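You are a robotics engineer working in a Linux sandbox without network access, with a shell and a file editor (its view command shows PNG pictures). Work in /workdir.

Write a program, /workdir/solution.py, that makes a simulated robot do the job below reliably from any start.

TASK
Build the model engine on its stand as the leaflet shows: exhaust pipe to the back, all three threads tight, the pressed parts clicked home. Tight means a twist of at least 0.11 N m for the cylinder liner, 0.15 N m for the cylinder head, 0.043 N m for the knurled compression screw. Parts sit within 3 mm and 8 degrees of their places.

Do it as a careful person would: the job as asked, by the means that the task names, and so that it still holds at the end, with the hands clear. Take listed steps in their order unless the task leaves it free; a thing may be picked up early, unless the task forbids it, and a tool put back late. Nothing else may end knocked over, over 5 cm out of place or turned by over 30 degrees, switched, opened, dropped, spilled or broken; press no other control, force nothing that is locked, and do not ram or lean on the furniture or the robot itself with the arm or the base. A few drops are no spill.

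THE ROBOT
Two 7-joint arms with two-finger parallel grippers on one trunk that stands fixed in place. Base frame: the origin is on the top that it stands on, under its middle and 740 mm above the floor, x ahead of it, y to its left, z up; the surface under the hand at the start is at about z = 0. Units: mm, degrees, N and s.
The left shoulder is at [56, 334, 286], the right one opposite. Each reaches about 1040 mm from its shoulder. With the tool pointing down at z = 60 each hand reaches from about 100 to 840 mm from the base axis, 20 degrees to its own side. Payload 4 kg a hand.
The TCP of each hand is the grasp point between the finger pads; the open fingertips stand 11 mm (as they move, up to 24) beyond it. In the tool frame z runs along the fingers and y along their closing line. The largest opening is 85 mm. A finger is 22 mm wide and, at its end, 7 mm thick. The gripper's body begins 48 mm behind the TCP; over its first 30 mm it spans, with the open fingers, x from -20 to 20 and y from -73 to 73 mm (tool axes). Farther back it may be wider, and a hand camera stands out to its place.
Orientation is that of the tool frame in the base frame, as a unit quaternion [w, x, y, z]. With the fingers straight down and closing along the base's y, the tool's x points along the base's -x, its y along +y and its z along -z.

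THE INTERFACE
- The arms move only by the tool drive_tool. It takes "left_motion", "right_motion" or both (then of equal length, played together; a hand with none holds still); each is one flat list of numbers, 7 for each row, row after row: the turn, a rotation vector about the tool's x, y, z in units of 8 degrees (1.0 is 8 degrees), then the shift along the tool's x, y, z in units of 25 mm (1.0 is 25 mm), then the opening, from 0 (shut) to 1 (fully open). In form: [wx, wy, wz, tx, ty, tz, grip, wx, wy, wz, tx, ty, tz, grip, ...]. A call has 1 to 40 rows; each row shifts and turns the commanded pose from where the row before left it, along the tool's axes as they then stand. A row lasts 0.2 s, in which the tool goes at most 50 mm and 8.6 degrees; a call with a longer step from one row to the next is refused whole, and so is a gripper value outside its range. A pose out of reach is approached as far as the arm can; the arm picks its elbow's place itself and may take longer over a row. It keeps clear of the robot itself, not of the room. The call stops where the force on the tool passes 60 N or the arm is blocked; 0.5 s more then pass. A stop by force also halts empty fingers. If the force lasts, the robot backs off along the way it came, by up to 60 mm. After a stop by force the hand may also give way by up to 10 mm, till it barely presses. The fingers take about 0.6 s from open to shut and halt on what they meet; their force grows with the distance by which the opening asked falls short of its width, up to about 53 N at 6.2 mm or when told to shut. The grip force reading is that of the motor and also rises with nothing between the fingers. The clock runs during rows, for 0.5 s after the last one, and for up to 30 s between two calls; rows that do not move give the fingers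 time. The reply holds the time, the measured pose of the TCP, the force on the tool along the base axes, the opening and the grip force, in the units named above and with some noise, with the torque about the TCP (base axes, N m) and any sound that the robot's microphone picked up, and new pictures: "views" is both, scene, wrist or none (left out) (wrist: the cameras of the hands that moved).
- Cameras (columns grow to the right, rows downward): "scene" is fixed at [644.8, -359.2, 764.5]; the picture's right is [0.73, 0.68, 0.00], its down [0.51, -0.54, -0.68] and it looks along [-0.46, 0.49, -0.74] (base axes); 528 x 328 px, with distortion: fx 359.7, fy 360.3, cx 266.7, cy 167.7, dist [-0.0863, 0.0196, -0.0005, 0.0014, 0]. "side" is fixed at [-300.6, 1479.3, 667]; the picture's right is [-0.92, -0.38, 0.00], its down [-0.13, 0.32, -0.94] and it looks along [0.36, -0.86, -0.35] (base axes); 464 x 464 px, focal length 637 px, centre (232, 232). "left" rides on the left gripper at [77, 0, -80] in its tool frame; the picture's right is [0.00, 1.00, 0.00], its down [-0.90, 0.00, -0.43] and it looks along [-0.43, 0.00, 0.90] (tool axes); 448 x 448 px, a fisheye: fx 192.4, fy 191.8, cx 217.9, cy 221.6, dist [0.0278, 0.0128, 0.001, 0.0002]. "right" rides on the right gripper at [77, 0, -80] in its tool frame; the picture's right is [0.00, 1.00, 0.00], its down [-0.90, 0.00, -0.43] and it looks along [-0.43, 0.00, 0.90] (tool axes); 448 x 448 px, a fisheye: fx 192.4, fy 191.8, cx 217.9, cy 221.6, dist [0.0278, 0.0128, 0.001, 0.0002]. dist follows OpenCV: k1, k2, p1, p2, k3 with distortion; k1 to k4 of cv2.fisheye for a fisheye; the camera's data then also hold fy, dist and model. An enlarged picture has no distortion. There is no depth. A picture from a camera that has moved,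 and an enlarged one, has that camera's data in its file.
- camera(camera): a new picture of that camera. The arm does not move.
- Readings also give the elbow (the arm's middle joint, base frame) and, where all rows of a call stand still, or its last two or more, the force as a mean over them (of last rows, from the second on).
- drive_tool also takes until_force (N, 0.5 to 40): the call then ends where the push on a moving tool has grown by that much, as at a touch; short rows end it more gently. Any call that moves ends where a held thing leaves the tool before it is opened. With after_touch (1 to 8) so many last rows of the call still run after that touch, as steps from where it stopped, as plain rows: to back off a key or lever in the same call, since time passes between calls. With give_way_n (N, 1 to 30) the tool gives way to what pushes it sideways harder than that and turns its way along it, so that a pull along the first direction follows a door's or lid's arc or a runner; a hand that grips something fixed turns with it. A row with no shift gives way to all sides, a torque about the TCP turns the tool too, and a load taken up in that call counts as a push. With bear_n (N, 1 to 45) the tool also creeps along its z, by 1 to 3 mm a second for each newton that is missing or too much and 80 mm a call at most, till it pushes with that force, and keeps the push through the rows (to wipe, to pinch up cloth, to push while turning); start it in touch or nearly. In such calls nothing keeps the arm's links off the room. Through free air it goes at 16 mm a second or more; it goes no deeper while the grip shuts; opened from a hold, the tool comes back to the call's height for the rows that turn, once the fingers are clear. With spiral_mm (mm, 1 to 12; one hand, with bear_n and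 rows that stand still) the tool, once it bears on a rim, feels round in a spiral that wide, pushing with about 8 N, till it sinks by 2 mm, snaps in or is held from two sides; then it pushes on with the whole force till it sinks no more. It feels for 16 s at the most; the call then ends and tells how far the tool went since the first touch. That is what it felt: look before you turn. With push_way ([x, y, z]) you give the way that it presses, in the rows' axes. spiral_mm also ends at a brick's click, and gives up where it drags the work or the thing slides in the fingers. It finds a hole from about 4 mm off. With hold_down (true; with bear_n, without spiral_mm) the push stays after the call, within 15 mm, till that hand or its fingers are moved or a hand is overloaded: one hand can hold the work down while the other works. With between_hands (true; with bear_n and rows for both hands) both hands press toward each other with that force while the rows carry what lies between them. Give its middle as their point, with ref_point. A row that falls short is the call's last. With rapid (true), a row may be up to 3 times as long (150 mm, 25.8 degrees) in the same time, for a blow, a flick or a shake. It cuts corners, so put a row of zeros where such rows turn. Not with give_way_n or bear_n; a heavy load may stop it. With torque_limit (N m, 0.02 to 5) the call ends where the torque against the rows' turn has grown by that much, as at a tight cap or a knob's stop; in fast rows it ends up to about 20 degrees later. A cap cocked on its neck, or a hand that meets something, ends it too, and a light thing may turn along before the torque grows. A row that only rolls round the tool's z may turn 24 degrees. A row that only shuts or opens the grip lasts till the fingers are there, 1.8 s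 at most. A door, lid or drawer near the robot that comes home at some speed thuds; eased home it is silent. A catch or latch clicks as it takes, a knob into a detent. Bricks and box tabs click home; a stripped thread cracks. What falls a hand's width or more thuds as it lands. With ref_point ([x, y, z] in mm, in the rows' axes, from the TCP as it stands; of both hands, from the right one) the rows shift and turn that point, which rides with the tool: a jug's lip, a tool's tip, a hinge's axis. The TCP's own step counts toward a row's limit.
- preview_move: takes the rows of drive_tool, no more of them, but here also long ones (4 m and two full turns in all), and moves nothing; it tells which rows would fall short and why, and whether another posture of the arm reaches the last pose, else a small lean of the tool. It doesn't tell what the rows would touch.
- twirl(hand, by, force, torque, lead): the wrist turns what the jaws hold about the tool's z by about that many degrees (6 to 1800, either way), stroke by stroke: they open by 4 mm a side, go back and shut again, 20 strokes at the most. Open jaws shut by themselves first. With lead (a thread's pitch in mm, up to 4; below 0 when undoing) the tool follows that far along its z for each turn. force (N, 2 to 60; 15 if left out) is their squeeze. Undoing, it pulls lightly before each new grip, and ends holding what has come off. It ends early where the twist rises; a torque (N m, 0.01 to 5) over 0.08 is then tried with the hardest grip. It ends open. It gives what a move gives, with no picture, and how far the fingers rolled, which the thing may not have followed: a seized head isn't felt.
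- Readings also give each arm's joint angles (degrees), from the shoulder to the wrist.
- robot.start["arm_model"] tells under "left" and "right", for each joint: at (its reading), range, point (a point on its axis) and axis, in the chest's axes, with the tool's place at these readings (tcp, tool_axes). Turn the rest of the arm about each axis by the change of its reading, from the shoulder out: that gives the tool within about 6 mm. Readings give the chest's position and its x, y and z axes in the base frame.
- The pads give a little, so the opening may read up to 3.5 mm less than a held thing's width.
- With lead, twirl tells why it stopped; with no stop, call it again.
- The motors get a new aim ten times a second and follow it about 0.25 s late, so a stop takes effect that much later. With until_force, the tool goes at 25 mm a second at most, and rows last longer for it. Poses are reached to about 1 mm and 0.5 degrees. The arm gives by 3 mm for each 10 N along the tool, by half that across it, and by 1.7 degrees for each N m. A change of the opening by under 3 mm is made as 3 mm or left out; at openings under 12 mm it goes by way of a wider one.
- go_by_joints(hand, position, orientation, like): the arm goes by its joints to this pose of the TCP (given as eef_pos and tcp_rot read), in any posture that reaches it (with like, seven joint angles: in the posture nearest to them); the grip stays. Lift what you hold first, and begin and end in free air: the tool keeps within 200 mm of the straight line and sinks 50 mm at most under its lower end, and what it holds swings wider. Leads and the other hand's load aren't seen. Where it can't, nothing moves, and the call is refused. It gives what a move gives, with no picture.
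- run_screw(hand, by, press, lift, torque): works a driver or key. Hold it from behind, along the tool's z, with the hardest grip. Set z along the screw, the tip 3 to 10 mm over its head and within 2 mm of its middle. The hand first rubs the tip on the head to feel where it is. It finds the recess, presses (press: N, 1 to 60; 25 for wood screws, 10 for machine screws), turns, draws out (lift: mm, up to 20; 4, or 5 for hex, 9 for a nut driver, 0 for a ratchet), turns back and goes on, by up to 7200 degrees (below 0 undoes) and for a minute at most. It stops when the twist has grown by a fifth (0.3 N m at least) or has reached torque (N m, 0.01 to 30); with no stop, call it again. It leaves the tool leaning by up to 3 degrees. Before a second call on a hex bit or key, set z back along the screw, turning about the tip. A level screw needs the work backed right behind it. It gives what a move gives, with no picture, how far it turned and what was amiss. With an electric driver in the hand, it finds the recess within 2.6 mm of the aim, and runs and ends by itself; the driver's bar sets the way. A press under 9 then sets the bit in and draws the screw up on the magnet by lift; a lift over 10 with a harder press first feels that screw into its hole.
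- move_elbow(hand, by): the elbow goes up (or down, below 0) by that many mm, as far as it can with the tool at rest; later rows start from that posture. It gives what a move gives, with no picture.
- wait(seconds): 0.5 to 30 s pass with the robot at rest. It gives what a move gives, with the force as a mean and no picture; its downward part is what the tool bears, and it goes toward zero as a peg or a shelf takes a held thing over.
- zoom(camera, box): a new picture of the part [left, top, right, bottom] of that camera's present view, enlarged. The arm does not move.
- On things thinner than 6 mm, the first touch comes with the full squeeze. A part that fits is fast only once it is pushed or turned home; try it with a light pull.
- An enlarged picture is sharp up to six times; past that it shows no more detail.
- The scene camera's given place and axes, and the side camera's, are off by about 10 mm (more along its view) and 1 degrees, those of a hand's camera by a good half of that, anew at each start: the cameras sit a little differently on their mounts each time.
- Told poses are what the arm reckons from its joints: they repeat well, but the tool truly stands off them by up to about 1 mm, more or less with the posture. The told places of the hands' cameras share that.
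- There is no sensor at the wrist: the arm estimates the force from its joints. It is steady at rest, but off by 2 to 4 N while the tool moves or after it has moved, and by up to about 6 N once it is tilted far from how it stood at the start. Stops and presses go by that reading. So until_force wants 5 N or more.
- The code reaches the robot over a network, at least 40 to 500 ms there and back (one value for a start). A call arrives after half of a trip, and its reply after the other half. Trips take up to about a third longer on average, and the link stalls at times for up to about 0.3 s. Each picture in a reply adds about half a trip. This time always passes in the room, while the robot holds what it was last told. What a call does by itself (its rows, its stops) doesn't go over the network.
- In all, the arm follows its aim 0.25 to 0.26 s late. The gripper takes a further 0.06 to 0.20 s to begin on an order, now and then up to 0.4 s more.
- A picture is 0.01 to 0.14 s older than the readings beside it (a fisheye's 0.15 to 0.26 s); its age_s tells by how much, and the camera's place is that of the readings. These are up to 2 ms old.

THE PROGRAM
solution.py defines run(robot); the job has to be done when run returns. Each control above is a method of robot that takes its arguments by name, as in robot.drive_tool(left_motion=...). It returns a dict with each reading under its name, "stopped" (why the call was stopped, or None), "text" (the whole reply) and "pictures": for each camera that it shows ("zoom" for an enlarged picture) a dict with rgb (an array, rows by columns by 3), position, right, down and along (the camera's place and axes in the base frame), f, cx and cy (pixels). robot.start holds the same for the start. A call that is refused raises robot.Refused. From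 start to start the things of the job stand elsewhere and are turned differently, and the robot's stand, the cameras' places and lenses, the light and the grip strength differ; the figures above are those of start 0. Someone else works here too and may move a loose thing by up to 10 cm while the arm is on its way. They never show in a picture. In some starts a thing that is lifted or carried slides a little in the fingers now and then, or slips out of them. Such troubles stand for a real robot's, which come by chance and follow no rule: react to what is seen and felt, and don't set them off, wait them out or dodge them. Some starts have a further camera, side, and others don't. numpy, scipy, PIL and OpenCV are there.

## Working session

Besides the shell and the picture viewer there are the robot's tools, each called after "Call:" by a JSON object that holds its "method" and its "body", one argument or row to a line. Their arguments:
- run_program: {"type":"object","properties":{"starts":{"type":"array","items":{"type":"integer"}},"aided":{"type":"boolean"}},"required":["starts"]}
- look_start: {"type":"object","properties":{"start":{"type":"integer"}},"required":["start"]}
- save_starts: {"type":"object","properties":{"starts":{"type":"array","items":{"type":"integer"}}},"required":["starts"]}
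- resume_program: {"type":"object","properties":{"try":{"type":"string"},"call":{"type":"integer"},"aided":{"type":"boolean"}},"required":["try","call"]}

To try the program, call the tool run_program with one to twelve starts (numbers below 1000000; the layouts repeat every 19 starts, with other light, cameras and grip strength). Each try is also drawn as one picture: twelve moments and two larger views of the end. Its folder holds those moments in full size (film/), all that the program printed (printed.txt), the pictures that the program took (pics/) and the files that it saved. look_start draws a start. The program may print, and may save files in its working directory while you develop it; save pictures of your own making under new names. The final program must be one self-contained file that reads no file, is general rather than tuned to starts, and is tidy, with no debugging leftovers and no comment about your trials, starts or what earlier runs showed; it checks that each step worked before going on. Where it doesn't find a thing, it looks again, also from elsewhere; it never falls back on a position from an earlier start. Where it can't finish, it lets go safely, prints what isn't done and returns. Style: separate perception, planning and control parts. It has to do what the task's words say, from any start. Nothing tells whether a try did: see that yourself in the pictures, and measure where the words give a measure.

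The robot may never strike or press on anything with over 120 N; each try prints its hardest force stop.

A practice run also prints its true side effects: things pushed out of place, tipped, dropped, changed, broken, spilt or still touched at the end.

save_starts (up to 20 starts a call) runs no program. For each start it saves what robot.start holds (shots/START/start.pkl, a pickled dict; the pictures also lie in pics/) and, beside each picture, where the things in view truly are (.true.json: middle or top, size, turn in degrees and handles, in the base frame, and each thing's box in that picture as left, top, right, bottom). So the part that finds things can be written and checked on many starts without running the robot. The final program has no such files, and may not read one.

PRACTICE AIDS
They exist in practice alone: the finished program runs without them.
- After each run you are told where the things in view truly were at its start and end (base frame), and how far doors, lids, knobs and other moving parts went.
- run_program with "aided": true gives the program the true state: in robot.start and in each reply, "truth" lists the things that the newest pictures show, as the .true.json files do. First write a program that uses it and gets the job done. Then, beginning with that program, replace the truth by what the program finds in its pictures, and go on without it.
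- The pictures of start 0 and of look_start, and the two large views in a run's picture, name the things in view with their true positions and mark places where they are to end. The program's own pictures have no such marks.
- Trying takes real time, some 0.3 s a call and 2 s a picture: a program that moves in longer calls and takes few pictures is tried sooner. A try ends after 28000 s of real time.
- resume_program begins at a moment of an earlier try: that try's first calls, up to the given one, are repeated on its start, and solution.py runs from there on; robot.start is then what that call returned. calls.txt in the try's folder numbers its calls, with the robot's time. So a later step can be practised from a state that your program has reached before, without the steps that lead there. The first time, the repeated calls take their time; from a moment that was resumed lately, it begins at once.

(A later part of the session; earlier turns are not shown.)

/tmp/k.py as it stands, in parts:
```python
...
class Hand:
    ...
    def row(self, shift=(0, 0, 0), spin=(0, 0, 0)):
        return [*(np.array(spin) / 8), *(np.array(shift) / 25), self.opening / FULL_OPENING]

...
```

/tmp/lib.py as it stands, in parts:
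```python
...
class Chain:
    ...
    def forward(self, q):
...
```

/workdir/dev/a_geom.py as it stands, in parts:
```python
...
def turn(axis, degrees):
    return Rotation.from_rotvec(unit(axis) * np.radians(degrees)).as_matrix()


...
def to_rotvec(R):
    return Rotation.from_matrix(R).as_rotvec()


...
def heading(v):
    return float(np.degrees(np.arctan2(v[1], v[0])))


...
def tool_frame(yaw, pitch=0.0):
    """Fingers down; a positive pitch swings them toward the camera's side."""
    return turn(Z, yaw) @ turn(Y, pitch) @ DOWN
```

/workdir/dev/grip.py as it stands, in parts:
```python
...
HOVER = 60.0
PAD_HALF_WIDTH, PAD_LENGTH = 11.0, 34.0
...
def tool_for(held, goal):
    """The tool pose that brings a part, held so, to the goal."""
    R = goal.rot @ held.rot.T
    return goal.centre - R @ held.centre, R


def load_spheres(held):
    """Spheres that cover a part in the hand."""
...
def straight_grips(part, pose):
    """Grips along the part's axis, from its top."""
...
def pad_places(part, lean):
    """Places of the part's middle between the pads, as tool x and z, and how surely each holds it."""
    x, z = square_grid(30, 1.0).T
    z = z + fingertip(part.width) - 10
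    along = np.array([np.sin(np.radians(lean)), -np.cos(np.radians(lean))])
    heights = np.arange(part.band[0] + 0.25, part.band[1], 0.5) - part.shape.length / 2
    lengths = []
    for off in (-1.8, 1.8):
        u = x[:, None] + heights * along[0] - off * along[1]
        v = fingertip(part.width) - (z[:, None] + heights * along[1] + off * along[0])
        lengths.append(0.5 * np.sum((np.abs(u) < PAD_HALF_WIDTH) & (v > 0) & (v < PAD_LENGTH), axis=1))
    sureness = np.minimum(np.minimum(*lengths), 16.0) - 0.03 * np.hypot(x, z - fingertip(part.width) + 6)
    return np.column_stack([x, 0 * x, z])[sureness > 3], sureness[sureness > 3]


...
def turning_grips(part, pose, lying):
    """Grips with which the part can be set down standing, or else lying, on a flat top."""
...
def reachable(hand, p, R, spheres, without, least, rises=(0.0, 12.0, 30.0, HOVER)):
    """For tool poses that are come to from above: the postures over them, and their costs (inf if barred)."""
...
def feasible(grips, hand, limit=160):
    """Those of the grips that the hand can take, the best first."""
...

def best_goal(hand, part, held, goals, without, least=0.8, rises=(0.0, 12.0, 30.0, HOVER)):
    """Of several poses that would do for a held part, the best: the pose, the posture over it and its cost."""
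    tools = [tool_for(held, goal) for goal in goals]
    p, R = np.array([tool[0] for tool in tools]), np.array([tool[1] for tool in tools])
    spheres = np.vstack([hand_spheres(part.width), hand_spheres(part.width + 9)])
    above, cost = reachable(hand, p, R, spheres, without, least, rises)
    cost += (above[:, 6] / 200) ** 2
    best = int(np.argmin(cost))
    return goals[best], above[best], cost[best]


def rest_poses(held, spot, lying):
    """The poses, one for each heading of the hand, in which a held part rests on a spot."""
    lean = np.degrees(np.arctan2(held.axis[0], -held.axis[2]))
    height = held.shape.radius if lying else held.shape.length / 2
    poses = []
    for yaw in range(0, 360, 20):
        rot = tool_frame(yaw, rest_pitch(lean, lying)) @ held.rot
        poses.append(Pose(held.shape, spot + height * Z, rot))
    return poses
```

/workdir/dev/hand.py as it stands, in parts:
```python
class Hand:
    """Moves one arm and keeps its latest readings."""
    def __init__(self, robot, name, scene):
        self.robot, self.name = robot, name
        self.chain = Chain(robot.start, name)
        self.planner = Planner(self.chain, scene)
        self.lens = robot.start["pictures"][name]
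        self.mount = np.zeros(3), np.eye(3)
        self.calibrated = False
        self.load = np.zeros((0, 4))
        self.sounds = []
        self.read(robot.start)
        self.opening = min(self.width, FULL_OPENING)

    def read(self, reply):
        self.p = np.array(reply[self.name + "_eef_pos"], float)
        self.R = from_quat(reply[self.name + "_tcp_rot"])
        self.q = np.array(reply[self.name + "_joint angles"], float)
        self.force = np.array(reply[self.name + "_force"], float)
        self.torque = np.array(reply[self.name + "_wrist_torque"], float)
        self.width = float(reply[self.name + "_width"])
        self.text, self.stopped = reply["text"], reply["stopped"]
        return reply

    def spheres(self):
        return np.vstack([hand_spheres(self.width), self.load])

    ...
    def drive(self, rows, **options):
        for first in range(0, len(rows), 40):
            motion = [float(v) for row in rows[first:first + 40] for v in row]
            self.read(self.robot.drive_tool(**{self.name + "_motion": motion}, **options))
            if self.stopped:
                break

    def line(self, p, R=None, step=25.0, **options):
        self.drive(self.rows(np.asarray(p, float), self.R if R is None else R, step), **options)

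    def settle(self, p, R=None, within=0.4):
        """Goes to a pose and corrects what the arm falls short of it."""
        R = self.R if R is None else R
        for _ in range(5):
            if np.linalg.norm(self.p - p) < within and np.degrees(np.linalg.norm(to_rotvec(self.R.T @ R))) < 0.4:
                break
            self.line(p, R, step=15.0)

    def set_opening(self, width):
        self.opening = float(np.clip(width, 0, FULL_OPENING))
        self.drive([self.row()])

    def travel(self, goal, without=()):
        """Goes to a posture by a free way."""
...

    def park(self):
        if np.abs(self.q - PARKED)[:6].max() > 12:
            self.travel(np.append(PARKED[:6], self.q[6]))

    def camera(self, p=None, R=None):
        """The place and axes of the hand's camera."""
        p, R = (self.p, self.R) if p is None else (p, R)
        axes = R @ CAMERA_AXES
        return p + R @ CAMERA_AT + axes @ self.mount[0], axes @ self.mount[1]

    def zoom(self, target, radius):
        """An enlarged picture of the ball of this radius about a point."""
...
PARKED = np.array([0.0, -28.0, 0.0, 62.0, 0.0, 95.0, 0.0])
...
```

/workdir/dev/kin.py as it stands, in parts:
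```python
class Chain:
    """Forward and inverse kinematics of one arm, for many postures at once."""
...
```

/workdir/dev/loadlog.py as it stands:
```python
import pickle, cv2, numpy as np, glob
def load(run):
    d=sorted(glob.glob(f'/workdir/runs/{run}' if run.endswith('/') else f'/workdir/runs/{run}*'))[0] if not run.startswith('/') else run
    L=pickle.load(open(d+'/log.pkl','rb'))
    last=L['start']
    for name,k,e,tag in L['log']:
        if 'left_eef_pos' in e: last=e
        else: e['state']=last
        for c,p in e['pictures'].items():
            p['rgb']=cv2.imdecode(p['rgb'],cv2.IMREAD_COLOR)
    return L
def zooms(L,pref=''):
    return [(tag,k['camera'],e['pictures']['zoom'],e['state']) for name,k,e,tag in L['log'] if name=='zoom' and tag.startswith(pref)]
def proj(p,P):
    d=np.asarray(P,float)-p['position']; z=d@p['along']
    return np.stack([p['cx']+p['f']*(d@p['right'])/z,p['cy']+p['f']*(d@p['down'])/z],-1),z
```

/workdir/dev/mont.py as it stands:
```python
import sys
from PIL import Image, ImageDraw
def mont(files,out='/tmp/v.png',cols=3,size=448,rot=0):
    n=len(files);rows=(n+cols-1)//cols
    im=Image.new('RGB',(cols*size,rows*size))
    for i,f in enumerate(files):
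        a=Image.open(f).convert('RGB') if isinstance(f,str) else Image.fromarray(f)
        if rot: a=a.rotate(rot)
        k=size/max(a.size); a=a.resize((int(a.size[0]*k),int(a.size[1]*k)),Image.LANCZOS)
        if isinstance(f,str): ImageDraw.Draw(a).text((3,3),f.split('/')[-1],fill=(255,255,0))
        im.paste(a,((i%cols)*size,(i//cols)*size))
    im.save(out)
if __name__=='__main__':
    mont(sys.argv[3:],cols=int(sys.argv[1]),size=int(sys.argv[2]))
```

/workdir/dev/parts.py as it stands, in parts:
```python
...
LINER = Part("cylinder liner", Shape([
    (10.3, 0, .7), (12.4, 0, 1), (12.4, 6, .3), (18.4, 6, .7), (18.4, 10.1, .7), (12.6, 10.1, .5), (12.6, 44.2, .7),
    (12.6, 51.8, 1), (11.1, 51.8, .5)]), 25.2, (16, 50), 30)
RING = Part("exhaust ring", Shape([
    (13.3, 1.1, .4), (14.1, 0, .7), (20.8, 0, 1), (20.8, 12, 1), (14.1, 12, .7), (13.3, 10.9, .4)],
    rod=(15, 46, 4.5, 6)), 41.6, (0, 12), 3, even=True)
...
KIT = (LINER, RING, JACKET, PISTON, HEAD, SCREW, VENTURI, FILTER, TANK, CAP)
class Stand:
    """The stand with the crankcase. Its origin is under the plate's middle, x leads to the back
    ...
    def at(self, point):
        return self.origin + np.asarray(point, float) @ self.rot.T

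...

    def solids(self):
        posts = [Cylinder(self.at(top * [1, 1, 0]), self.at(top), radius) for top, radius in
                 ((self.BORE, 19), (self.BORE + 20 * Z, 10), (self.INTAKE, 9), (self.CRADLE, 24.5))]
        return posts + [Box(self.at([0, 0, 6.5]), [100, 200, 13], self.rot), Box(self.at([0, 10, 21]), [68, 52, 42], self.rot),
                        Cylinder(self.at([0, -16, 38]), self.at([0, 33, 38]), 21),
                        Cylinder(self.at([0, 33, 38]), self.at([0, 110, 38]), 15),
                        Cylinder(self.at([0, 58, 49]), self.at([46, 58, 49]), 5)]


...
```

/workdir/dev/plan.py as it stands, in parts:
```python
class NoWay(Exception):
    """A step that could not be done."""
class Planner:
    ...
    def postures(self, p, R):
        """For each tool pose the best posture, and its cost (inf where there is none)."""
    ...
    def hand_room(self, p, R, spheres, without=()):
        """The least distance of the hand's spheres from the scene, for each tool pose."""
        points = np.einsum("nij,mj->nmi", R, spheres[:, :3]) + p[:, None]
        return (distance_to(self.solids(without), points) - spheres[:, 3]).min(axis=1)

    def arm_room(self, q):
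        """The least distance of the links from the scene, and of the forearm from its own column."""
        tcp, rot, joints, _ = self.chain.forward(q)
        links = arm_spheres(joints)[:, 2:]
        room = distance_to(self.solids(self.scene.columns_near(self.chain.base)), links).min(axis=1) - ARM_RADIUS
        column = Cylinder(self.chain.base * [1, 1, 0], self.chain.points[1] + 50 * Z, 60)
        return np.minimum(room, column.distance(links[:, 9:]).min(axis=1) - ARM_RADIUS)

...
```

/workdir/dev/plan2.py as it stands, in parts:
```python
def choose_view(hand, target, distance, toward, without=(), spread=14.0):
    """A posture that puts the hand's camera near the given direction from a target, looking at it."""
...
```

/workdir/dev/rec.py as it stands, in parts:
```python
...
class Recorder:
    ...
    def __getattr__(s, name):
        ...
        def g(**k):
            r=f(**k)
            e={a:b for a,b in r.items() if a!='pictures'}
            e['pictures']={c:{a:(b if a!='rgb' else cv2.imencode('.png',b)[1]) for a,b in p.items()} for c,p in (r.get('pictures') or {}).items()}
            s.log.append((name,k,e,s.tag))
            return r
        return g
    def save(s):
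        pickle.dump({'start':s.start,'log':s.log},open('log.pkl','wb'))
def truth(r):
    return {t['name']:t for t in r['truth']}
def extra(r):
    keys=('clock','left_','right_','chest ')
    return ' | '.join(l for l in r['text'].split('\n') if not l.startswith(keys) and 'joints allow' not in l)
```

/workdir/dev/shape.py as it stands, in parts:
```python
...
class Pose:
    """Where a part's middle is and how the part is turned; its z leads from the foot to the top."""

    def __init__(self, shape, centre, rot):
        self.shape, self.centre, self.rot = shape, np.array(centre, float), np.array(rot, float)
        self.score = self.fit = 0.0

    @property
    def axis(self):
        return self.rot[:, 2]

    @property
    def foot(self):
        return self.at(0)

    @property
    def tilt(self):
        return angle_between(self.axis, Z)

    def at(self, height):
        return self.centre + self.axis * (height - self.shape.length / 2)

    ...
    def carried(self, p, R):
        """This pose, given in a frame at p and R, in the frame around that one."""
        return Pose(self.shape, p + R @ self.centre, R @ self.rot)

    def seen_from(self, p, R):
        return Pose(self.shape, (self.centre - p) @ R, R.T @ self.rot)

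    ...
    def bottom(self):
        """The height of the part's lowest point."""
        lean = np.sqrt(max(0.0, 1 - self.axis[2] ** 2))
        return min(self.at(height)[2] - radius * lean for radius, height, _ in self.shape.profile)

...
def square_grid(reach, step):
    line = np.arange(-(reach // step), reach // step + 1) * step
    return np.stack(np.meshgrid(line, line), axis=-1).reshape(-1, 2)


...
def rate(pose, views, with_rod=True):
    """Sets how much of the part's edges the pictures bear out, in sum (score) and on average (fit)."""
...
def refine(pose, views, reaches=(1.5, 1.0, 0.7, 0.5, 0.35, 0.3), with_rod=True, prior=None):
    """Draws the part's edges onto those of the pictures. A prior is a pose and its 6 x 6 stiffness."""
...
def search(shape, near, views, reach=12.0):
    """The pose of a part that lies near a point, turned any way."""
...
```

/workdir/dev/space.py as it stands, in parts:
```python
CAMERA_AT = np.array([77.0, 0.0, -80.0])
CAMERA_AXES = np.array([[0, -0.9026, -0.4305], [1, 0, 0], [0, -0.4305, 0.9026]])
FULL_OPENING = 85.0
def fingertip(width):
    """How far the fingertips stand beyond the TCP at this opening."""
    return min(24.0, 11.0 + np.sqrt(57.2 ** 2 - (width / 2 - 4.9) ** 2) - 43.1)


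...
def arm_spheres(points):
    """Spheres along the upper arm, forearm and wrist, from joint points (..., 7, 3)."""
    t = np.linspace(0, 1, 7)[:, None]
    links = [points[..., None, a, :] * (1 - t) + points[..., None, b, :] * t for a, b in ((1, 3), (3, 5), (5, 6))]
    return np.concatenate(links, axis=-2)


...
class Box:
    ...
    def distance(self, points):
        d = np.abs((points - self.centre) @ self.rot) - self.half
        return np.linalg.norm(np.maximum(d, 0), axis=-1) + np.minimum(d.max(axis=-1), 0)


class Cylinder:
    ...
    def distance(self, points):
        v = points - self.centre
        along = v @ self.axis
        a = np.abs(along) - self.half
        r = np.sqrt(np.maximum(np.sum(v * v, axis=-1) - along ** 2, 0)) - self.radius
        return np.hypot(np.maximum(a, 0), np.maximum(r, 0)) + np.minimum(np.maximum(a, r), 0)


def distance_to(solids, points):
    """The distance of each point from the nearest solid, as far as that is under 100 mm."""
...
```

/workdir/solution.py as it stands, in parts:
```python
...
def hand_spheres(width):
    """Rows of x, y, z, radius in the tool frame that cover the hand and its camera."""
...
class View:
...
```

```bash
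cd /workdir/dev; cat > scene.py <<'E'


class Scene:
    """What is known of the table: fixed things, the stand and where the parts are."""

    def __init__(self, start):
        self.fixed = {"table": Box([300, 0, -50], [3000, 3000, 100]), "mast foot": Cylinder([0, 0, 0], [0, 0, 65], 55),
                      "mast clamp": Box([-15, 0, 62], [180, 60, 125]), "mast": Cylinder([0, 0, 100], [-200, 0, 1000], 22)}
        for hand in ("left", "right"):
            base = Chain(start, hand).base * [1, 1, 0]
            self.fixed[hand] = Cylinder(base, base + 330 * Z, 55)
        self.stand = self.board = None
        self.poses, self.rough = {}, {}

    def solids(self, without=()):
        solids = [solid for name, solid in self.fixed.items() if name not in without]
        if self.stand:
            solids += self.stand.solids()
        for part in KIT:
            if part in without:
                continue
            if part in self.poses:
                solids += self.poses[part].solids()
            elif part in self.rough:
                reach = part.shape.reach
                solids.append(Cylinder(self.rough[part] - reach * Z, self.rough[part] + reach * Z, reach + 3))
        return solids

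    def columns_near(self, base):
        return ("left" if base[1] > 0 else "right",)

    def place_of(self, part):
        return self.poses[part].centre if part in self.poses else self.rough.get(part)

    def free_spots(self, part, near):
        """Places on the board with room around them, the handiest first."""
        board = self.board
        grid = square_grid(max(board.half), 15.0)
        grid = grid[(np.abs(grid) < board.half[:2] - 32).all(axis=1)]
        spots = board.centre + np.column_stack([grid, np.full(len(grid), board.half[2])]) @ board.rot.T
        room = distance_to(self.solids((part, "table", "board")), spots + 10 * Z)
        cost = np.linalg.norm(spots - near, axis=1) / 250 + 90 / room.clip(1, 85)
        for hand in ("left", "right"):
            cost += np.maximum(0, 290 - self.fixed[hand].distance(spots)) / 60
        chosen = []
        for i in np.argsort(cost):
            if room[i] > part.shape.reach + 8 and all(np.linalg.norm(spots[i] - spot) > 55 for spot in chosen):
                chosen.append(spots[i])
        return chosen
E
cat > work.py <<'E'


class Lost(NoWay):
    """The part is not where it was expected, or not in the hand."""


def slanted(bearing, tilt):
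    return turn(Z, bearing) @ turn(Y, tilt) @ Z


def stiffness(shift, spin):
    """A prior's weights from the deviations to be expected, in mm and degrees."""
    return np.diag(1 / np.append(np.broadcast_to(shift, 3), np.radians(np.broadcast_to(spin, 3))) ** 2)


class Cell:
    """Both hands and what they know; the basic acts of looking, taking and putting."""

    def __init__(self, robot):
        self.scene = Scene(robot.start)
        self.hands = [Hand(robot, name, self.scene) for name in ("left", "right")]
        for hand, other in zip(self.hands, self.hands[::-1]):
            hand.planner.other = other

    def use(self, hand):
        hand.planner.other.park()
        return hand

    def calibrate(self, hand):
        stand, side = self.scene.stand, np.sign(hand.chain.base[1])
        views = []
        for yaw, pitch, place in ((180, 10, (-60, -20, 250)), (90 * side, 10, (0, 0, 190)), (20 * side, 25, (75, -20, 260)),
                                  (20 * side, 25, (-75, -20, 260)), (30 * side, -20, (0, 0, 230)),
                                  (-70 * side, 5, (0, -40, 200))):
            R = np.array([tool_frame(yaw + extra, pitch) for extra in (0, 25, -25, 50, -50)])
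            p = stand.at([0, 0, 45]) - R @ (CAMERA_AT + CAMERA_AXES @ place)
            q, cost = hand.planner.postures(p, R)
            good = np.isfinite(cost) & (hand.planner.room(q, hand.spheres()) > 20)
            if good.any():
                hand.travel(q[np.argmax(good)])
                views.append(hand.zoom(stand.at([0, 0, 35]), 115))
        hand.stand, fit = calibrate(hand, views, stand)
        log("calibrated", hand.name, len(views), hand.stand.origin, hand.stand.yaw, fit)
        return fit

    def views_of(self, hand, point, radius, count=3, distance=190.0, tilt=28.0, without=()):
        """Pictures of a place from several sides."""
        views = []
        first = heading(hand.camera()[0] - point)
        for bearing in (0, 120, 240, 60, 180, 300):
            if len(views) < count:
                posture = choose_view(hand, point, distance, slanted(first + bearing, tilt))
                if posture is not None:
                    try:
                        hand.travel(posture)
                    except NoWay:
                        continue
                    views.append(hand.zoom(point, radius))
                    views[-1].blockers = hand.fingers() + self.scene.solids(without)
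        return views

    def nearest_hand(self, point):
        def awkwardness(hand):
            reach = np.linalg.norm((point - hand.chain.base)[:2])
            return max(reach - 330, 4 * (330 - reach)) - 80 * (not hand.parked)
        return min(self.hands, key=awkwardness)

    def measure(self, hand, part, near):
        """The pose of a part that lies near a point, or None if it is not there."""
        views = self.views_of(self.use(hand), near, part.shape.reach + 16, without=(part,))
        if len(views) < 2:
            return None
        pose = search(part.shape, near, views)
        if part.even and pose.axis[2] < 0:
            pose = rate(Pose(part.shape, pose.centre, pose.rot @ turn(X, 180)), views)
        log("measured", part.name, hand.name, len(views), pose.centre, "tilt %.1f fit %.2f" % (pose.tilt, pose.fit), true_of(part))
        if pose.fit < 0.38:
            return None
        if pose.tilt < 3:
            pose = Pose(part.shape, pose.centre, turn(Z, heading(pose.rot[:, 0])))
        pose.hand = hand
        self.scene.poses[part] = pose
        return pose

    def take(self, grip):
        """Takes a part and lifts it. Returns its pose in the hand."""
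        hand, part = self.use(grip.hand), grip.part
        if hand.width < grip.opening + 10:
            hand.set_opening(min(FULL_OPENING, grip.opening + 25))
        hand.travel(grip.posture)
        view = hand.zoom(grip.pose.centre, part.shape.reach + 12)
        view.blockers = hand.fingers() + self.scene.solids((part,))
        seen = refine(grip.pose, [view], prior=(grip.pose, stiffness((2, 2, 0.1), 0.1)))
        log("hover", part.name, seen.centre - grip.pose.centre, "fit %.2f" % seen.fit)
        if seen.fit < 0.33 or np.linalg.norm(seen.centre - grip.pose.centre) > 3:
            raise Lost("the %s is no longer where it was seen" % part.name)
        p = grip.p + seen.centre - grip.pose.centre
        hand.opening = grip.opening
        hand.line(p + 22 * Z, grip.R)
        hand.settle(p + 22 * Z, grip.R)
        hand.line(p, grip.R, step=5, until_force=9)
        if np.linalg.norm(hand.p - p) > 2.5:
            hand.line(p + HOVER * Z)
            raise Lost("the fingers met something on the way to the %s" % part.name)
        hand.settle(p, grip.R)
        expected = seen.seen_from(hand.p, hand.R)
        hand.set_opening(part.width - part.squeeze)
        log("gripped", part.name, hand.width, hand.grasp_force, hand.force)
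        if not hand.holds(part):
            hand.set_opening(grip.opening)
            hand.line(p + HOVER * Z)
            raise Lost("the fingers did not close on the %s" % part.name)
        self.scene.rough[part] = self.scene.poses.pop(part).centre
        hand.line(hand.p + 25 * Z, step=8)
        hand.line(p + HOVER * Z, grip.R, step=12)
        del self.scene.rough[part]
        expected.centre[1] = 0
        return self.check_held(hand, part, expected)

    def check_held(self, hand, part, held):
        """Looks at the part in the hand and returns how it sits there now."""
        if not hand.holds(part):
            raise Lost("the %s slipped out of the fingers" % part.name)
        expected = held.carried(hand.p, hand.R)
        view = hand.zoom(expected.centre, part.shape.reach + 8)
        view.blockers = hand.fingers()
        seen = in_hand(expected, view)
        found = seen.seen_from(hand.p, hand.R)
        log("in hand", part.name, found.centre - held.centre, np.degrees(np.cross(held.axis, found.axis)), "fit %.2f" % seen.fit)
        hand.load = load_spheres(found)
        return found

    def let_go(self, hand, part, held):
        self.scene.poses[part] = held.carried(hand.p, hand.R)
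        hand.load = np.zeros((0, 4))
        hand.set_opening(part.width + 9)
        hand.line(hand.p + 20 * Z, step=10)
        hand.line(hand.p + (HOVER - 20) * Z)

    def set_down(self, hand, part, held, goal, posture):
        hand.travel(posture)
        held = self.check_held(hand, part, held)
        lying = goal.tilt > 45
        spot = goal.centre * [1, 1, 0] + goal.bottom() * Z
        goal = min(rest_poses(held, spot, lying), key=lambda pose: np.linalg.norm(to_rotvec(tool_for(held, pose)[1].T @ hand.R)))
        p, R = tool_for(held, goal)
        hand.line(p + 8 * Z, R, step=12)
        hand.settle(p + 5 * Z, R)
        hand.line(p - 2 * Z, R, step=1.0, until_force=5)
        log("set down", hand.p - p, hand.force, hand.stopped)
        self.let_go(hand, part, held)

    def plan_turn(self, part, pose):
        """A grip and a place to set the part down, so that it can be taken better afterwards."""
        for lying in (False, True):
            grips = turning_grips(part, pose, lying) + ([] if lying else straight_grips(part, pose))
            options = []
            for hand in self.hands:
                tried = set()
                for grip in feasible(grips, hand):
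                    if grip.lean in tried or len(tried) >= 4:
                        continue
                    tried.add(grip.lean)
                    for rank, spot in enumerate(self.scene.free_spots(part, pose.centre)[:5]):
                        goal, posture, cost = best_goal(hand, part, grip.held, rest_poses(grip.held, spot, lying), (part,))
                        if np.isfinite(cost):
                            options.append((grip.cost + cost + 0.3 * rank + 0.5 * (hand is not pose.hand), grip, goal, posture))
                            break
            if options:
                return min(options, key=lambda option: option[0])[1:]
        raise NoWay("no way to take hold of the %s" % part.name)


def in_hand(expected, view):
    """The pose of a held part, which may have slid or turned between the pads."""
    frame = np.kron(np.eye(2), view.R)
    prior = frame @ stiffness((1.5, 0.5, 1.5), (1.0, 6.0, 1.0)) @ frame.T
    best = refine(expected, [view], prior=(expected, prior))
    return best
E
python3 - <<'E'
s=open('hand.py').read()
s=s.replace('''        self.text, self.stopped''','''        self.grasp_force = float(reply[self.name + "_grasp_force"])
        self.text, self.stopped''').replace('''    def solids(self):''','''    def holds(self, part):
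        return part.width - 4.5 < self.width < part.width + 2.5 and self.width > self.opening + 0.8

    def fingers(self):
        """The fingers as they block the camera's sight."""
        tip = fingertip(self.width)
        return [Box(self.p + self.R @ [0, side * (self.width / 2 + 7), tip - 25], [22, 13, 50], self.R) for side in (-1, 1)]

    def solids(self):''').replace('''    def park(self):
        if np.abs(self.q - PARKED)[:6].max() > 12:
''','''    @property
    def parked(self):
        return np.abs(self.q - PARKED)[:6].max() < 12

    def park(self):
        if not self.parked:
''').replace("self.calibrated = False","self.stand = None")
open('hand.py','w').write(s)
s=open('rec.py').read()
s=s.replace("s.log.append((name,k,e,s.tag))","s.log.append((name,k,e,s.tag))\n            if r.get('truth'): TRUE.update(truth(r))\n            x=extra(r)\n            if name not in('zoom','camera') and (s.verbose or any(w in x for w in ('sound','hear','click','crack','thud','stopped','block'))): print('   >',len(s.log),name,x[:400])")
s+='''
TRUE={}
def true_of(part):
    for n,t in TRUE.items():
        if part.name in n: return 'true %s t%s'%(t['centre'],t['tilt'])
    return ''
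def log(*a): print('[%d]'%len(REC.log),*[round(v,2) if isinstance(v,float) else v for v in a])
def truth_scene(cell,T):
    sc=cell.scene; b=np.array(T['engine board']['centre']); c=np.array(T['engine crankcase']['centre']); l=T['model engine leaflet']
    Rl=turn(Z,l['yaw']+90); foot=np.array(l['centre'])*[1,1,0]-Rl@[97,0,0]; Rt=Rl@turn(Y,26)
    sc.board=Box([b[0],b[1],7.5],[240,660,15]); sc.stand=Stand(c*[1,1,0]+[0,-5,15],0)
    sc.fixed.update({'board':sc.board,'leaflet':Box(foot+Rt@[60,0,150],[120,430,310],Rt),'shirt':Box([b[0]+129,b[1]-490,65],[230,210,130]),
          'wallR':Box([300,b[1]-750,500],[2000,200,1000]),'wallL':Box([300,b[1]+720,500],[2000,200,1000])})
    for p in KIT:
        for n,t in T.items():
            if p.name in n: sc.rough[p]=np.array(t['centre'])-(np.array([10,7,0]) if p is RING else 0)
class _P(pickle.Pickler):
    def persistent_id(s,o):
        if isinstance(o,Recorder): return 'rec'
        if isinstance(o,Part): return 'p:'+o.name
        if isinstance(o,Shape): return 's:'+[p.name for p in KIT if p.shape is o][0]
        if isinstance(o,type) and o.__name__ in globals() and globals()[o.__name__] is o and o.__module__==__name__: return 'c:'+o.__name__
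class _U(pickle.Unpickler):
    def persistent_load(s,i):
        if i=='rec': return REC
        if i[0]=='c': return globals()[i[2:]]
        p=[p for p in KIT if p.name==i[2:]][0]
        return p if i[0]=='p' else p.shape
def checkpoint(obj,name):
    _P(open('cp_%s.pkl'%name,'wb'),protocol=1).dump(obj); print('CHECKPOINT',name,'after call',len(REC.log))
def restore(path): return _U(open(path,'rb')).load()
def run(robot):
    global REC
    REC=Recorder(robot)
    if robot.start.get('truth'): TRUE.update(truth(robot.start))
    try: main(REC)
    finally: REC.save()
'''
open('rec.py','w').write(s)
E
cat > t1.py <<'E'
def main(robot):
    cell=Cell(robot); truth_scene(cell,TRUE)
    for h in cell.hands: h.park()
    for h in cell.hands: cell.calibrate(cell.use(h))
    checkpoint(cell,'cal')
    part=LINER; near=cell.scene.rough[part]
    pose=cell.measure(cell.nearest_hand(near),part,near)
    t=time.time(); grip,goal,posture=cell.plan_turn(part,pose); log('plan',grip.hand.name,grip.lean,grip.held.centre,grip.cost,goal.centre,time.time()-t)
    if grip.hand is not pose.hand:
        pose=cell.measure(grip.hand,part,pose.centre); grip,goal,posture=cell.plan_turn(part,pose)
    held=cell.take(grip)
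    cell.set_down(grip.hand,part,held,goal,posture)
    pose=cell.measure(grip.hand,part,goal.centre)
    checkpoint(cell,'up')
E
cat > build.sh <<'E'
cd /workdir/dev; cat a_geom.py kin.py space.py view.py shape.py parts.py scene.py plan.py plan2.py grip.py hand.py work.py rec.py $@ > ../solution.py; python3 -m pyflakes ../solution.py 2>/dev/null | head; python3 -c "import ast;ast.parse(open('../solution.py').read())"
E
sh build.sh t1.py
```

```text
(no output)
```

Call:
{"method": "run_program", "body": {
  "starts": [2],
  "aided": true
}}

```text
start 2: the program ran to its end; ended at 185 s after 75 calls; force stops 0; side effects: none; picture: runs/010_start2/film.png
truly, at the start (base frame, mm): exhaust ring middle [215.0, 287.0, 21.0], turned -55.0 degrees; finned jacket middle [274.0, 164.0, 26.0], turned 142.0 degrees; fuel tank middle [268.0, -157.0, 45.0], turned 66.0 degrees; cylinder liner middle [87.0, 184.0, 16.0], turned -147.0 degrees; contra piston middle [320.0, 280.0, 23.0], turned -90.0 degrees; cylinder head middle [132.0, -275.0, 21.0], turned -103.0 degrees; knurled compression screw middle [325.0, -270.0, 29.0], turned -90.0 degrees; intake venturi middle [372.0, -6.0, 23.0], turned -169.0 degrees; air filter middle [352.0, 147.0, 27.0], turned 124.0 degrees; tank cap middle [256.0, -333.0, 12.0], turned -47.0 degrees; model engine leaflet middle [511.0, -52.0, 133.0], turned -89.0 degrees; engine board middle [265.0, 10.0, 15.0], turned -90.0 degrees; engine crankcase middle [225.0, 10.0, 59.0], turned -90.0 degrees
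truly, at the end (base frame, mm): exhaust ring middle [215.0, 287.0, 21.0], turned -55.0 degrees; finned jacket middle [274.0, 164.0, 26.0], turned 142.0 degrees; fuel tank middle [268.0, -157.0, 45.0], turned 66.0 degrees; cylinder liner middle [341.0, 65.0, 31.0], turned -77.0 degrees; contra piston middle [320.0, 280.0, 23.0], turned -90.0 degrees; cylinder head middle [132.0, -275.0, 20.0], turned -103.0 degrees; knurled compression screw middle [325.0, -270.0, 29.0], turned -90.0 degrees; intake venturi middle [372.0, -6.0, 23.0], turned -169.0 degrees; air filter middle [352.0, 147.0, 27.0], turned 124.0 degrees; tank cap middle [256.0, -333.0, 12.0], turned -47.0 degrees; model engine leaflet middle [511.0, -52.0, 133.0], turned -89.0 degrees; engine board middle [265.0, 10.0, 15.0], turned -90.0 degrees; engine crankcase middle [225.0, 10.0, 59.0], turned -90.0 degrees; club t-shirt middle [394.0, -465.0, 35.0], its own corners (two of the hem, then the upper outer ends) [[313.0, -460.0, 2.0], [389.0, -442.0, 1.0], [410.0, -563.0, 1.0], [333.0, -392.0, 3.0]], the middle of its top edge [486.0, -518.0, 2.0], 17% lying open
[17] calibrated left 6 [224.27   4.09  14.55] -0.06 0.62
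[32] calibrated right 6 [225.01   4.5   15.5 ] -0.16 0.55
CHECKPOINT cal after call 32
[38] measured cylinder liner right 3 [ 88.19 184.03  16.73] tilt 97.5 fit 0.55 true [87.0, 184.0, 16.0] t98
[38] plan right -90 [ 0.  0. 18.] 0.75 [340.   70.   33.4] 1.46
[40] hover cylinder liner [-0.54  0.18  0.01] fit 0.64
[53] gripped cylinder liner 25.7 35.0 [ 0.6 -0.3  0.5]
[56] in hand cylinder liner [ 0.17  0.18 -0.86] [ 0.   -0.42 -0.01] fit 0.68
[59] in hand cylinder liner [ 0.29  0.13 -0.64] [-0.    0.04  0.02] fit 0.62
   > 66 drive_tool stopped in row 7 (right hand): the force on the tool changed by as much as was asked; the commanded pose now lies on the row's line, as far along as the tool got
[66] set down [-0.14 -0.34  1.79] [-0.4 -1.2  0.8] stopped in row 7 (right hand): the force on the tool changed by as much as was asked; the commanded pose now lies on the row's line, as far along as the tool got
[75] measured cylinder liner right 3 [341.17  64.44  31.55] tilt 97.3 fit 0.62 true [341.0, 65.0, 31.0] t98
CHECKPOINT up after call 75
```

```bash
cd /workdir/dev; cat > off.py <<'E'
import sys,types,pickle,glob; sys.path.insert(0,'/workdir/dev')
import numpy as np
from loadlog import load,zooms
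from mont import mont
from devlib import draw
def open_solution(modname=None):
    g=sys._getframe(1).f_globals
    exec(compile(open('/workdir/solution.py').read(),'/workdir/solution.py','exec'),g)
    class R: start={}; Refused=Exception
    g['REC']=g['Recorder'](R())
E
cat > /tmp/a.py <<'E'
sys_path=__import__('sys').path.insert(0,'/workdir/dev')
from off import *
open_solution()
cell=restore('/workdir/runs/010_start2/cp_cal.pkl')
L=load('010_start2'); hand=cell.hands[1]
V=[]
for tag,h,p,e in zooms(L)[12:15]:
    hand.read(e); V.append(View(p,hand))
pose=search(LINER.shape,np.array([87,184,16.]),V); print(pose.axis); cell.scene.poses[LINER]=pose
gs=turning_grips(LINER,pose,False); print(len(gs),sorted({g.lean for g in gs}))
for h in cell.hands:
    print(h.name,[(g.lean,round(g.cost,2)) for g in feasible(gs,h)][:10])
for g in gs[::9]:
    sp=hand_spheres(39); pts=sp[:,:3]@g.R.T+g.p
    d={k:round((s.distance(pts)-sp[:,3]).min(),1) for k,s in cell.scene.fixed.items()}
    print(g.lean,np.round(g.R[2],2),{k:float(v) for k,v in d.items() if v<10},[h.planner.postures(g.p[None],g.R[None])[1] for h in cell.hands])
E
python3 /tmp/a.py
```

```text
[-0.92 -0.37 -0.13]
35 [-45, -40, 50, 55, 60]
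left []
right []
-45 [ 0.79  0.   -0.61] {'table': 5.0} [array([0.36]), array([0.])]
-40 [ 0.84  0.   -0.54] {'table': 9.4} [array([0.31]), array([0.02])]
50 [-0.74  0.   -0.68] {'table': 9.7} [array([0.18]), array([0.])]
55 [-0.66 -0.26 -0.71] {'table': 4.5} [array([inf]), array([0.])]
```

View /workdir/runs/010_start2/film.png

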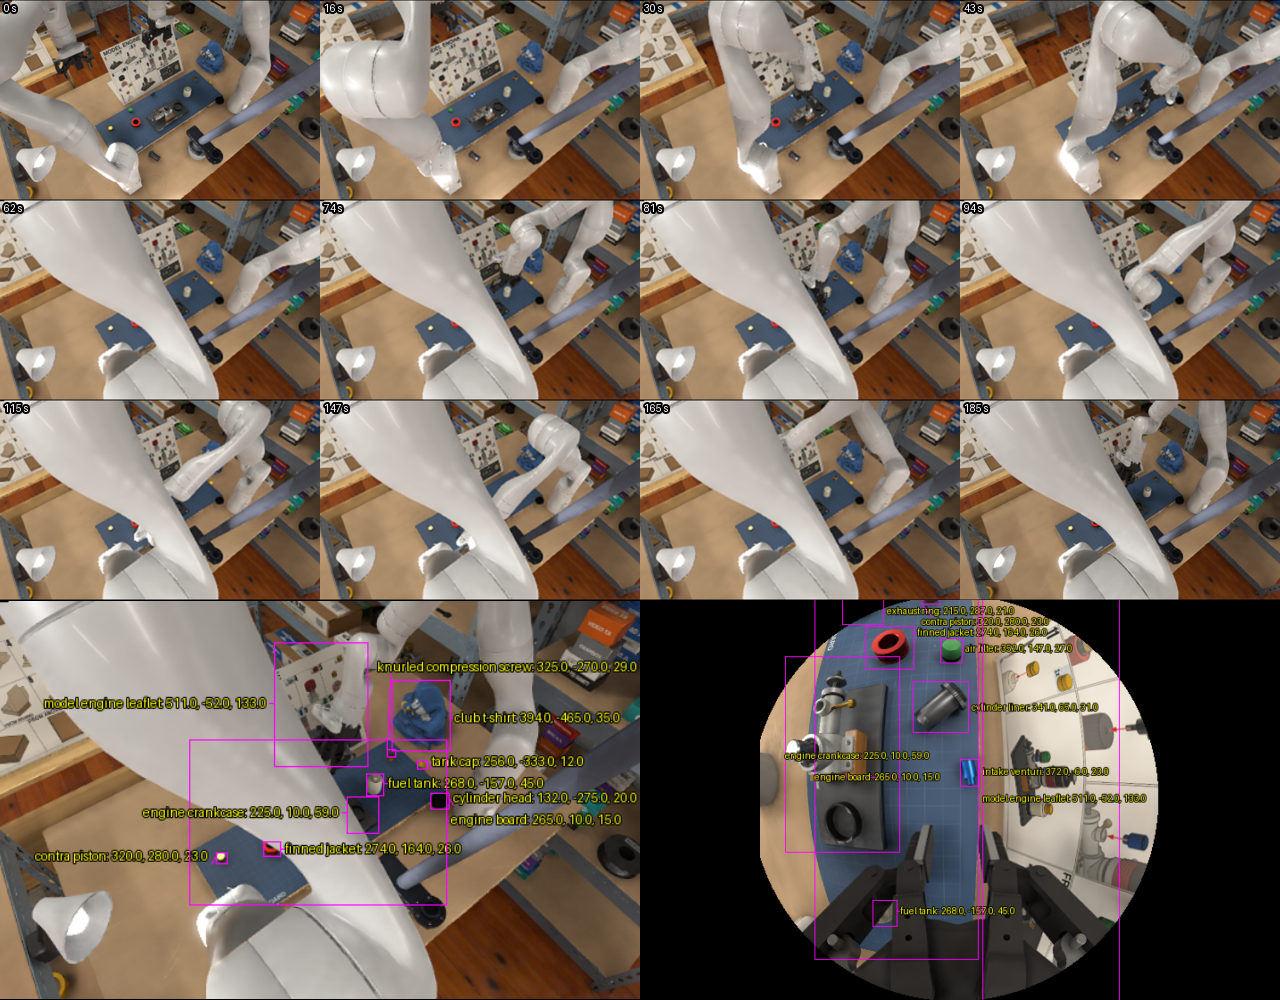

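```bash
cd /workdir/dev; cat >> /tmp/a.py <<'E'
for g in gs[::5]:
    sp=hand_spheres(27.2); pts=sp[:,:3]@g.R.T+g.p; h=cell.hands[1]
    q,_=h.planner.postures(g.p[None],g.R[None]); links=arm_spheres(h.chain.forward(q)[2])[:,2:]
    print(g.lean,(distance_to(pose.solids(),pts)-sp[:,3]).min().round(1),h.planner.arm_room(q),{k:float((s.distance(links).min()-52).round()) for k,s in cell.scene.fixed.items() if s.distance(links).min()<75},h.planner.hand_room(g.p[None],g.R[None],sp,(LINER,)))
E
python3 /tmp/a.py | tail -7
```

```text
-45 1.0 [-62.91] {'mast': -63.0, 'right': 19.0} [4.55]
-45 -2.0 [48.] {} [3.28]
-40 -1.1 [-44.64] {'mast': -45.0, 'right': 21.0} [3.4]
50 -2.4 [-65.51] {'mast clamp': 16.0, 'mast': -66.0, 'right': 18.0} [5.58]
50 -2.4 [-64.56] {'mast': -65.0, 'right': 19.0} [5.58]
55 -1.4 [-52.8] {'mast': -53.0, 'right': 18.0} [9.14]
60 1.0 [-45.59] {'mast': -46.0, 'right': 18.0} [5.47]
```

```bash
cd /workdir/dev; python3 - <<'E'
s=open('grip.py').read()
s=s.replace('''    return np.column_stack([x, 0 * x, z])[sureness > 3], sureness[sureness > 3]''','''    lowest = (fingertip(part.width) - z) * along[1] - x * along[0] - PAD_HALF_WIDTH * abs(along[0]) + part.shape.length / 2
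    for radius, _, high in part.shape.drums:
        if radius > part.width / 2 + 1:
            sureness[lowest - PAD_LENGTH * max(0, along[1]) < high + 3] = 0
    return np.column_stack([x, 0 * x, z])[sureness > 3], sureness[sureness > 3]''')
open('grip.py','w').write(s)
s=open('work.py').read()
s=s.replace('''    def plan_turn(self''','''    def plan_fit(self, part, pose, goals, without):
        """A grip with which the part can go straight to its place, or None."""
        options = []
        grips = straight_grips(part, pose)
        for hand in self.hands:
            for grip in feasible(grips, hand)[:6]:
                goal, posture, cost = best_goal(hand, part, grip.held, goals(hand), without)
                if np.isfinite(cost):
                    options.append((grip.cost + cost + 0.6 * (hand is not pose.hand), grip))
        return min(options, key=lambda option: option[0])[1] if options else None

    def fetch(self, part, goals, without):
        """Gets a part into a hand, so that it can be fitted."""
        hand = self.nearest_hand(self.scene.place_of(part))
        for _ in range(8):
            pose = self.measure(hand, part, self.scene.place_of(part))
            grip = self.plan_fit(part, pose, goals, without)
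            if grip is None:
                grip, goal, posture = self.plan_turn(part, pose)
                log("turn", grip.hand.name, grip.lean, grip.held.centre, grip.cost, goal.centre, goal.tilt)
                if grip.hand is hand:
                    self.set_down(hand, part, self.take(grip), goal, posture)
            elif grip.hand is hand:
                return hand, self.take(grip)
            hand = grip.hand

    def plan_turn(self''')
open('work.py','w').write(s)
E
cat > t1.py <<'E'
def stood(part,foot,yaws=range(0,360,15)):
    return [Pose(part.shape,foot+part.shape.length/2*Z,turn(Z,y)) for y in yaws]
def main(robot):
    cell=restore('/workdir/runs/010_start2/cp_up.pkl'); robot.verbose=False
    part=LINER; goals=lambda h: stood(part,h.stand.at(Stand.BORE-6*Z))
    hand,held=cell.fetch(part,goals,(part,))
    goal,posture,cost=best_goal(hand,part,held,goals(hand),(part,))
    hand.travel(posture); held=cell.check_held(hand,part,held)
    p,R=tool_for(held,goal)
    hand.line(p+32*Z,R,step=12); hand.settle(p+29*Z,R)
    checkpoint((cell,hand,held,goal),'over')
    robot.verbose=True
    hand.line(p-1*Z,R,step=2,until_force=6); log(hand.p-p,hand.force)
    hand.drive([hand.row()]*3,bear_n=8); log(hand.p-p,hand.force)
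    checkpoint((cell,hand,held,goal),'on')
    for i in range(3):
        hand.read(robot.twirl(hand=hand.name,by=360,force=20,torque=0.14,lead=1.0)); log(hand.p-p,hand.force,hand.q[6],hand.width)
        hand.zoom(goal.centre,50); log(true_of(part))
E
sh build.sh t1.py
```

```text
(no output)
```

Call:
{"method": "resume_program", "body": {
  "try": "010_start2",
  "call": 75,
  "aided": true
}}

```text
start 2: the program crashed; ended at 236 s after 27 calls; force stops 0; side effects: none; picture: runs/011_start2/film.png
truly, at the start (base frame, mm): exhaust ring middle [215.0, 287.0, 21.0], turned -55.0 degrees; finned jacket middle [274.0, 164.0, 26.0], turned 142.0 degrees; fuel tank middle [268.0, -157.0, 45.0], turned 66.0 degrees; cylinder liner middle [87.0, 184.0, 16.0], turned -147.0 degrees; contra piston middle [320.0, 280.0, 23.0], turned -90.0 degrees; cylinder head middle [132.0, -275.0, 21.0], turned -103.0 degrees; knurled compression screw middle [325.0, -270.0, 29.0], turned -90.0 degrees; intake venturi middle [372.0, -6.0, 23.0], turned -169.0 degrees; air filter middle [352.0, 147.0, 27.0], turned 124.0 degrees; tank cap middle [256.0, -333.0, 12.0], turned -47.0 degrees; model engine leaflet middle [511.0, -52.0, 133.0], turned -89.0 degrees; engine board middle [265.0, 10.0, 15.0], turned -90.0 degrees; engine crankcase middle [225.0, 10.0, 59.0], turned -90.0 degrees
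truly, at the end (base frame, mm): exhaust ring middle [215.0, 287.0, 21.0], turned -55.0 degrees; finned jacket middle [274.0, 164.0, 26.0], turned 142.0 degrees; fuel tank middle [268.0, -157.0, 45.0], turned 66.0 degrees; cylinder liner middle [313.0, 80.0, 31.0], turned 140.0 degrees; contra piston middle [320.0, 280.0, 23.0], turned -90.0 degrees; cylinder head middle [132.0, -275.0, 20.0], turned -103.0 degrees; knurled compression screw middle [325.0, -270.0, 29.0], turned -90.0 degrees; intake venturi middle [372.0, -6.0, 23.0], turned -169.0 degrees; air filter middle [352.0, 147.0, 27.0], turned 124.0 degrees; tank cap middle [256.0, -333.0, 12.0], turned -48.0 degrees; engine board middle [265.0, 10.0, 15.0], turned -90.0 degrees; engine crankcase middle [225.0, 10.0, 59.0], turned -90.0 degrees; model engine leaflet middle [511.0, -52.0, 133.0], turned -89.0 degrees
[10] measured cylinder liner left 3 [341.04  64.09  30.13] tilt 97.5 fit 0.61 true [341.0, 65.0, 31.0] t98
[10] turn left -100 [ 3.  0. 18.] 0.8 [340.   70.   33.4] 90.0
[12] hover cylinder liner [-0.   -0.64  0.01] fit 0.61
[25] gripped cylinder liner 24.8 28.1 [-1.1 -1.3  0.9]
   > 27 drive_tool stopped in row 3 (left hand): the held thing left the tool; the commanded pose is now the measured one
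Traceback (most recent call last):
  File "solution.py", line 1415, in run
    try: main(REC)
         ~~~~^^^^^
  File "solution.py", line 1422, in main
    hand,held=cell.fetch(part,goals,(part,))
              ~~~~~~~~~~^^^^^^^^^^^^^^^^^^^^
  File "solution.py", line 1321, in fetch
    self.set_down(hand, part, self.take(grip), goal, posture)
                              ~~~~~~~~~^^^^^^
  File "solution.py", line 1265, in take
    return self.check_held(hand, part, expected)
           ~~~~~~~~~~~~~~~^^^^^^^^^^^^^^^^^^^^^^
  File "solution.py", line 1270, in check_held
    raise Lost("the %s slipped out of the fingers" % part.name)
<run_path>.Lost: the cylinder liner slipped out of the fingers
```

```bash
cd /workdir/dev; cat > /tmp/a.py <<'E'
sys_path=__import__('sys').path.insert(0,'/workdir/dev')
from off import *
open_solution()
cell=restore('/workdir/runs/010_start2/cp_up.pkl'); cell.hands[1].q=PARKED; cell.hands[1].p=cell.hands[1].chain.forward(PARKED[None])[0][0]
pose=cell.scene.poses[LINER]; print(pose.axis)
gs=turning_grips(LINER,pose,False); print(len(gs),sorted({g.lean for g in gs}))
for h in cell.hands:
    print(h.name,[(g.lean,round(g.cost,2)) for g in feasible(gs,h)][:10])
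for g in gs[::4]:
    sp=hand_spheres(39); pts=sp[:,:3]@g.R.T+g.p
    d={k:round((s.distance(pts)-sp[:,3]).min(),1) for k,s in cell.scene.fixed.items()}
    h=cell.hands[0]; q,c=h.planner.postures(g.p[None],g.R[None]); links=arm_spheres(h.chain.forward(q)[2])[:,2:]
    sp=hand_spheres(27.2); pts=sp[:,:3]@g.R.T+g.p
    print(g.lean,np.round(g.R[2],2),{k:float(v) for k,v in d.items() if v<10},c,(distance_to(pose.solids(),pts)-sp[:,3]).min().round(1),h.planner.arm_room(q),{k:float((s.distance(links).min()-52).round()) for k,s in cell.scene.fixed.items() if s.distance(links).min()<75},h.planner.hand_room(g.p[None],g.R[None],sp,(LINER,)))
print(cell.scene.free_spots(LINER,pose.centre))
E
python3 /tmp/a.py
```

```text
[-0.77 -0.63 -0.13]
35 [-45, -40, 50, 55, 60]
left []
right []
-45 [ 0.79  0.   -0.61] {'board': 4.9} [0.13] 1.0 [-14.79] {'left': 18.0} [-17.38]
-45 [ 0.77  0.26 -0.59] {'board': 4.3} [0.45] 1.0 [-23.89] {'left': 19.0} [-27.99]
-40 [ 0.84  0.   -0.54] {'board': 5.5} [0.22] 1.0 [-19.6] {'left': 19.0} [-22.69]
-40 [ 0.82 -0.26 -0.52] {'board': 1.9} [0.] 1.0 [5.63] {'left': 20.0} [-14.96]
50 [-0.73  0.   -0.68] {'board': 5.1} [0.] 1.0 [-6.94] {'left': 18.0} [-10.56]
50 [-0.71 -0.26 -0.65] {'board': 4.2} [0.] 1.0 [-13.99] {'left': 18.0} [-19.07]
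55 [-0.67  0.   -0.74] {'board': 5.5} [0.] 1.0 [2.48] {'left': 18.0} [-11.23]
60 [-0.59  0.26 -0.77] {'board': 2.3} [0.] 1.0 [33.37] {'left': 18.0} [2.49]
60 [-0.61  0.   -0.8 ] {'board': 9.5} [0.] 1.0 [15.7] {'left': 19.0} [-9.76]
[array([340.,  70.,  15.]), array([340., -80.,  15.]), array([340., 220.,  15.]), array([ 340., -200.,   15.]), array([190., 160.,  15.]), array([ 190., -140.,   15.]), array([ 265., -245.,   15.]), array([ 205., -230.,   15.])]
```

```bash
cd /workdir/dev; python3 - <<'E'
s=open('grip.py').read()
a=s.index('def best_goal'); b=s.index('def rest_poses')
s=s[:a]+'''def goal_costs(hand, part, held, goals, without):
    """For poses that a held part might be brought to: the postures over them and their costs."""
    tools = [tool_for(held, goal) for goal in goals]
    p, R = np.array([tool[0] for tool in tools]), np.array([tool[1] for tool in tools])
    spheres = np.vstack([hand_spheres(part.width), hand_spheres(part.width + 9)])
    above, cost = reachable(hand, p, R, spheres, without, 0.8)
    return above, cost + (above[:, 6] / 200) ** 2


def best_goal(hand, part, held, goals, without, extra=0.0):
    above, cost = goal_costs(hand, part, held, goals, without)
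    best = int(np.argmin(cost + extra))
    return goals[best], above[best], (cost + extra)[best]


def onward_costs(hands, part, goals):
    """How well a part that was laid down in each of these poses could then be stood up."""
    grips = sorted(turning_grips(part, goals[0], False), key=lambda grip: grip.cost)
    samples = [next((grip for grip in grips if grip.lean * side > 0), None) for side in (-1, 1)]
    return np.min([goal_costs(hand, part, grip.held, goals, (part,))[1] for hand in hands for grip in samples if grip], axis=0)


'''+s[b:]
open('grip.py','w').write(s)
s=open('work.py').read()
s=s.replace('''                        goal, posture, cost = best_goal(hand, part, grip.held, rest_poses(grip.held, spot, lying), (part,))
''','''                        goals = rest_poses(grip.held, spot, lying)
                        onward = onward_costs(self.hands, part, goals) if lying else 0.0
                        goal, posture, cost = best_goal(hand, part, grip.held, goals, (part,), onward)
''')
a=s.index('    def fetch('); b=s.index('    def plan_turn')
s=s[:a]+'''    def fetch(self, part, goals, without):
        """Gets a part into a hand, so that it can be fitted."""
        hand = self.nearest_hand(self.scene.place_of(part))
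        for _ in range(8):
            try:
                pose = self.measure(hand, part, self.scene.place_of(part))
                if pose is None:
                    raise Lost("not there")
                grip = self.plan_fit(part, pose, goals, without)
                if grip is None:
                    grip, goal, posture = self.plan_turn(part, pose)
                    log("turn", grip.hand.name, grip.lean, grip.held.centre, grip.cost, goal.centre, goal.tilt)
                    if grip.hand is hand:
                        self.set_down(hand, part, self.take(grip), goal, posture)
                elif grip.hand is hand:
                    return hand, self.take(grip)
                hand = grip.hand
            except Lost as e:
                log("LOST", e)
                hand.load = np.zeros((0, 4)); hand.set_opening(60); hand.robot.camera(camera=hand.name)
                self.scene.poses.pop(part, None)
                self.scene.rough[part] = np.array([t for n, t in TRUE.items() if part.name in n][0]["centre"])

'''+s[b:]
open('work.py','w').write(s)
E
sh build.sh t1.py
```

```text
(no output)
```

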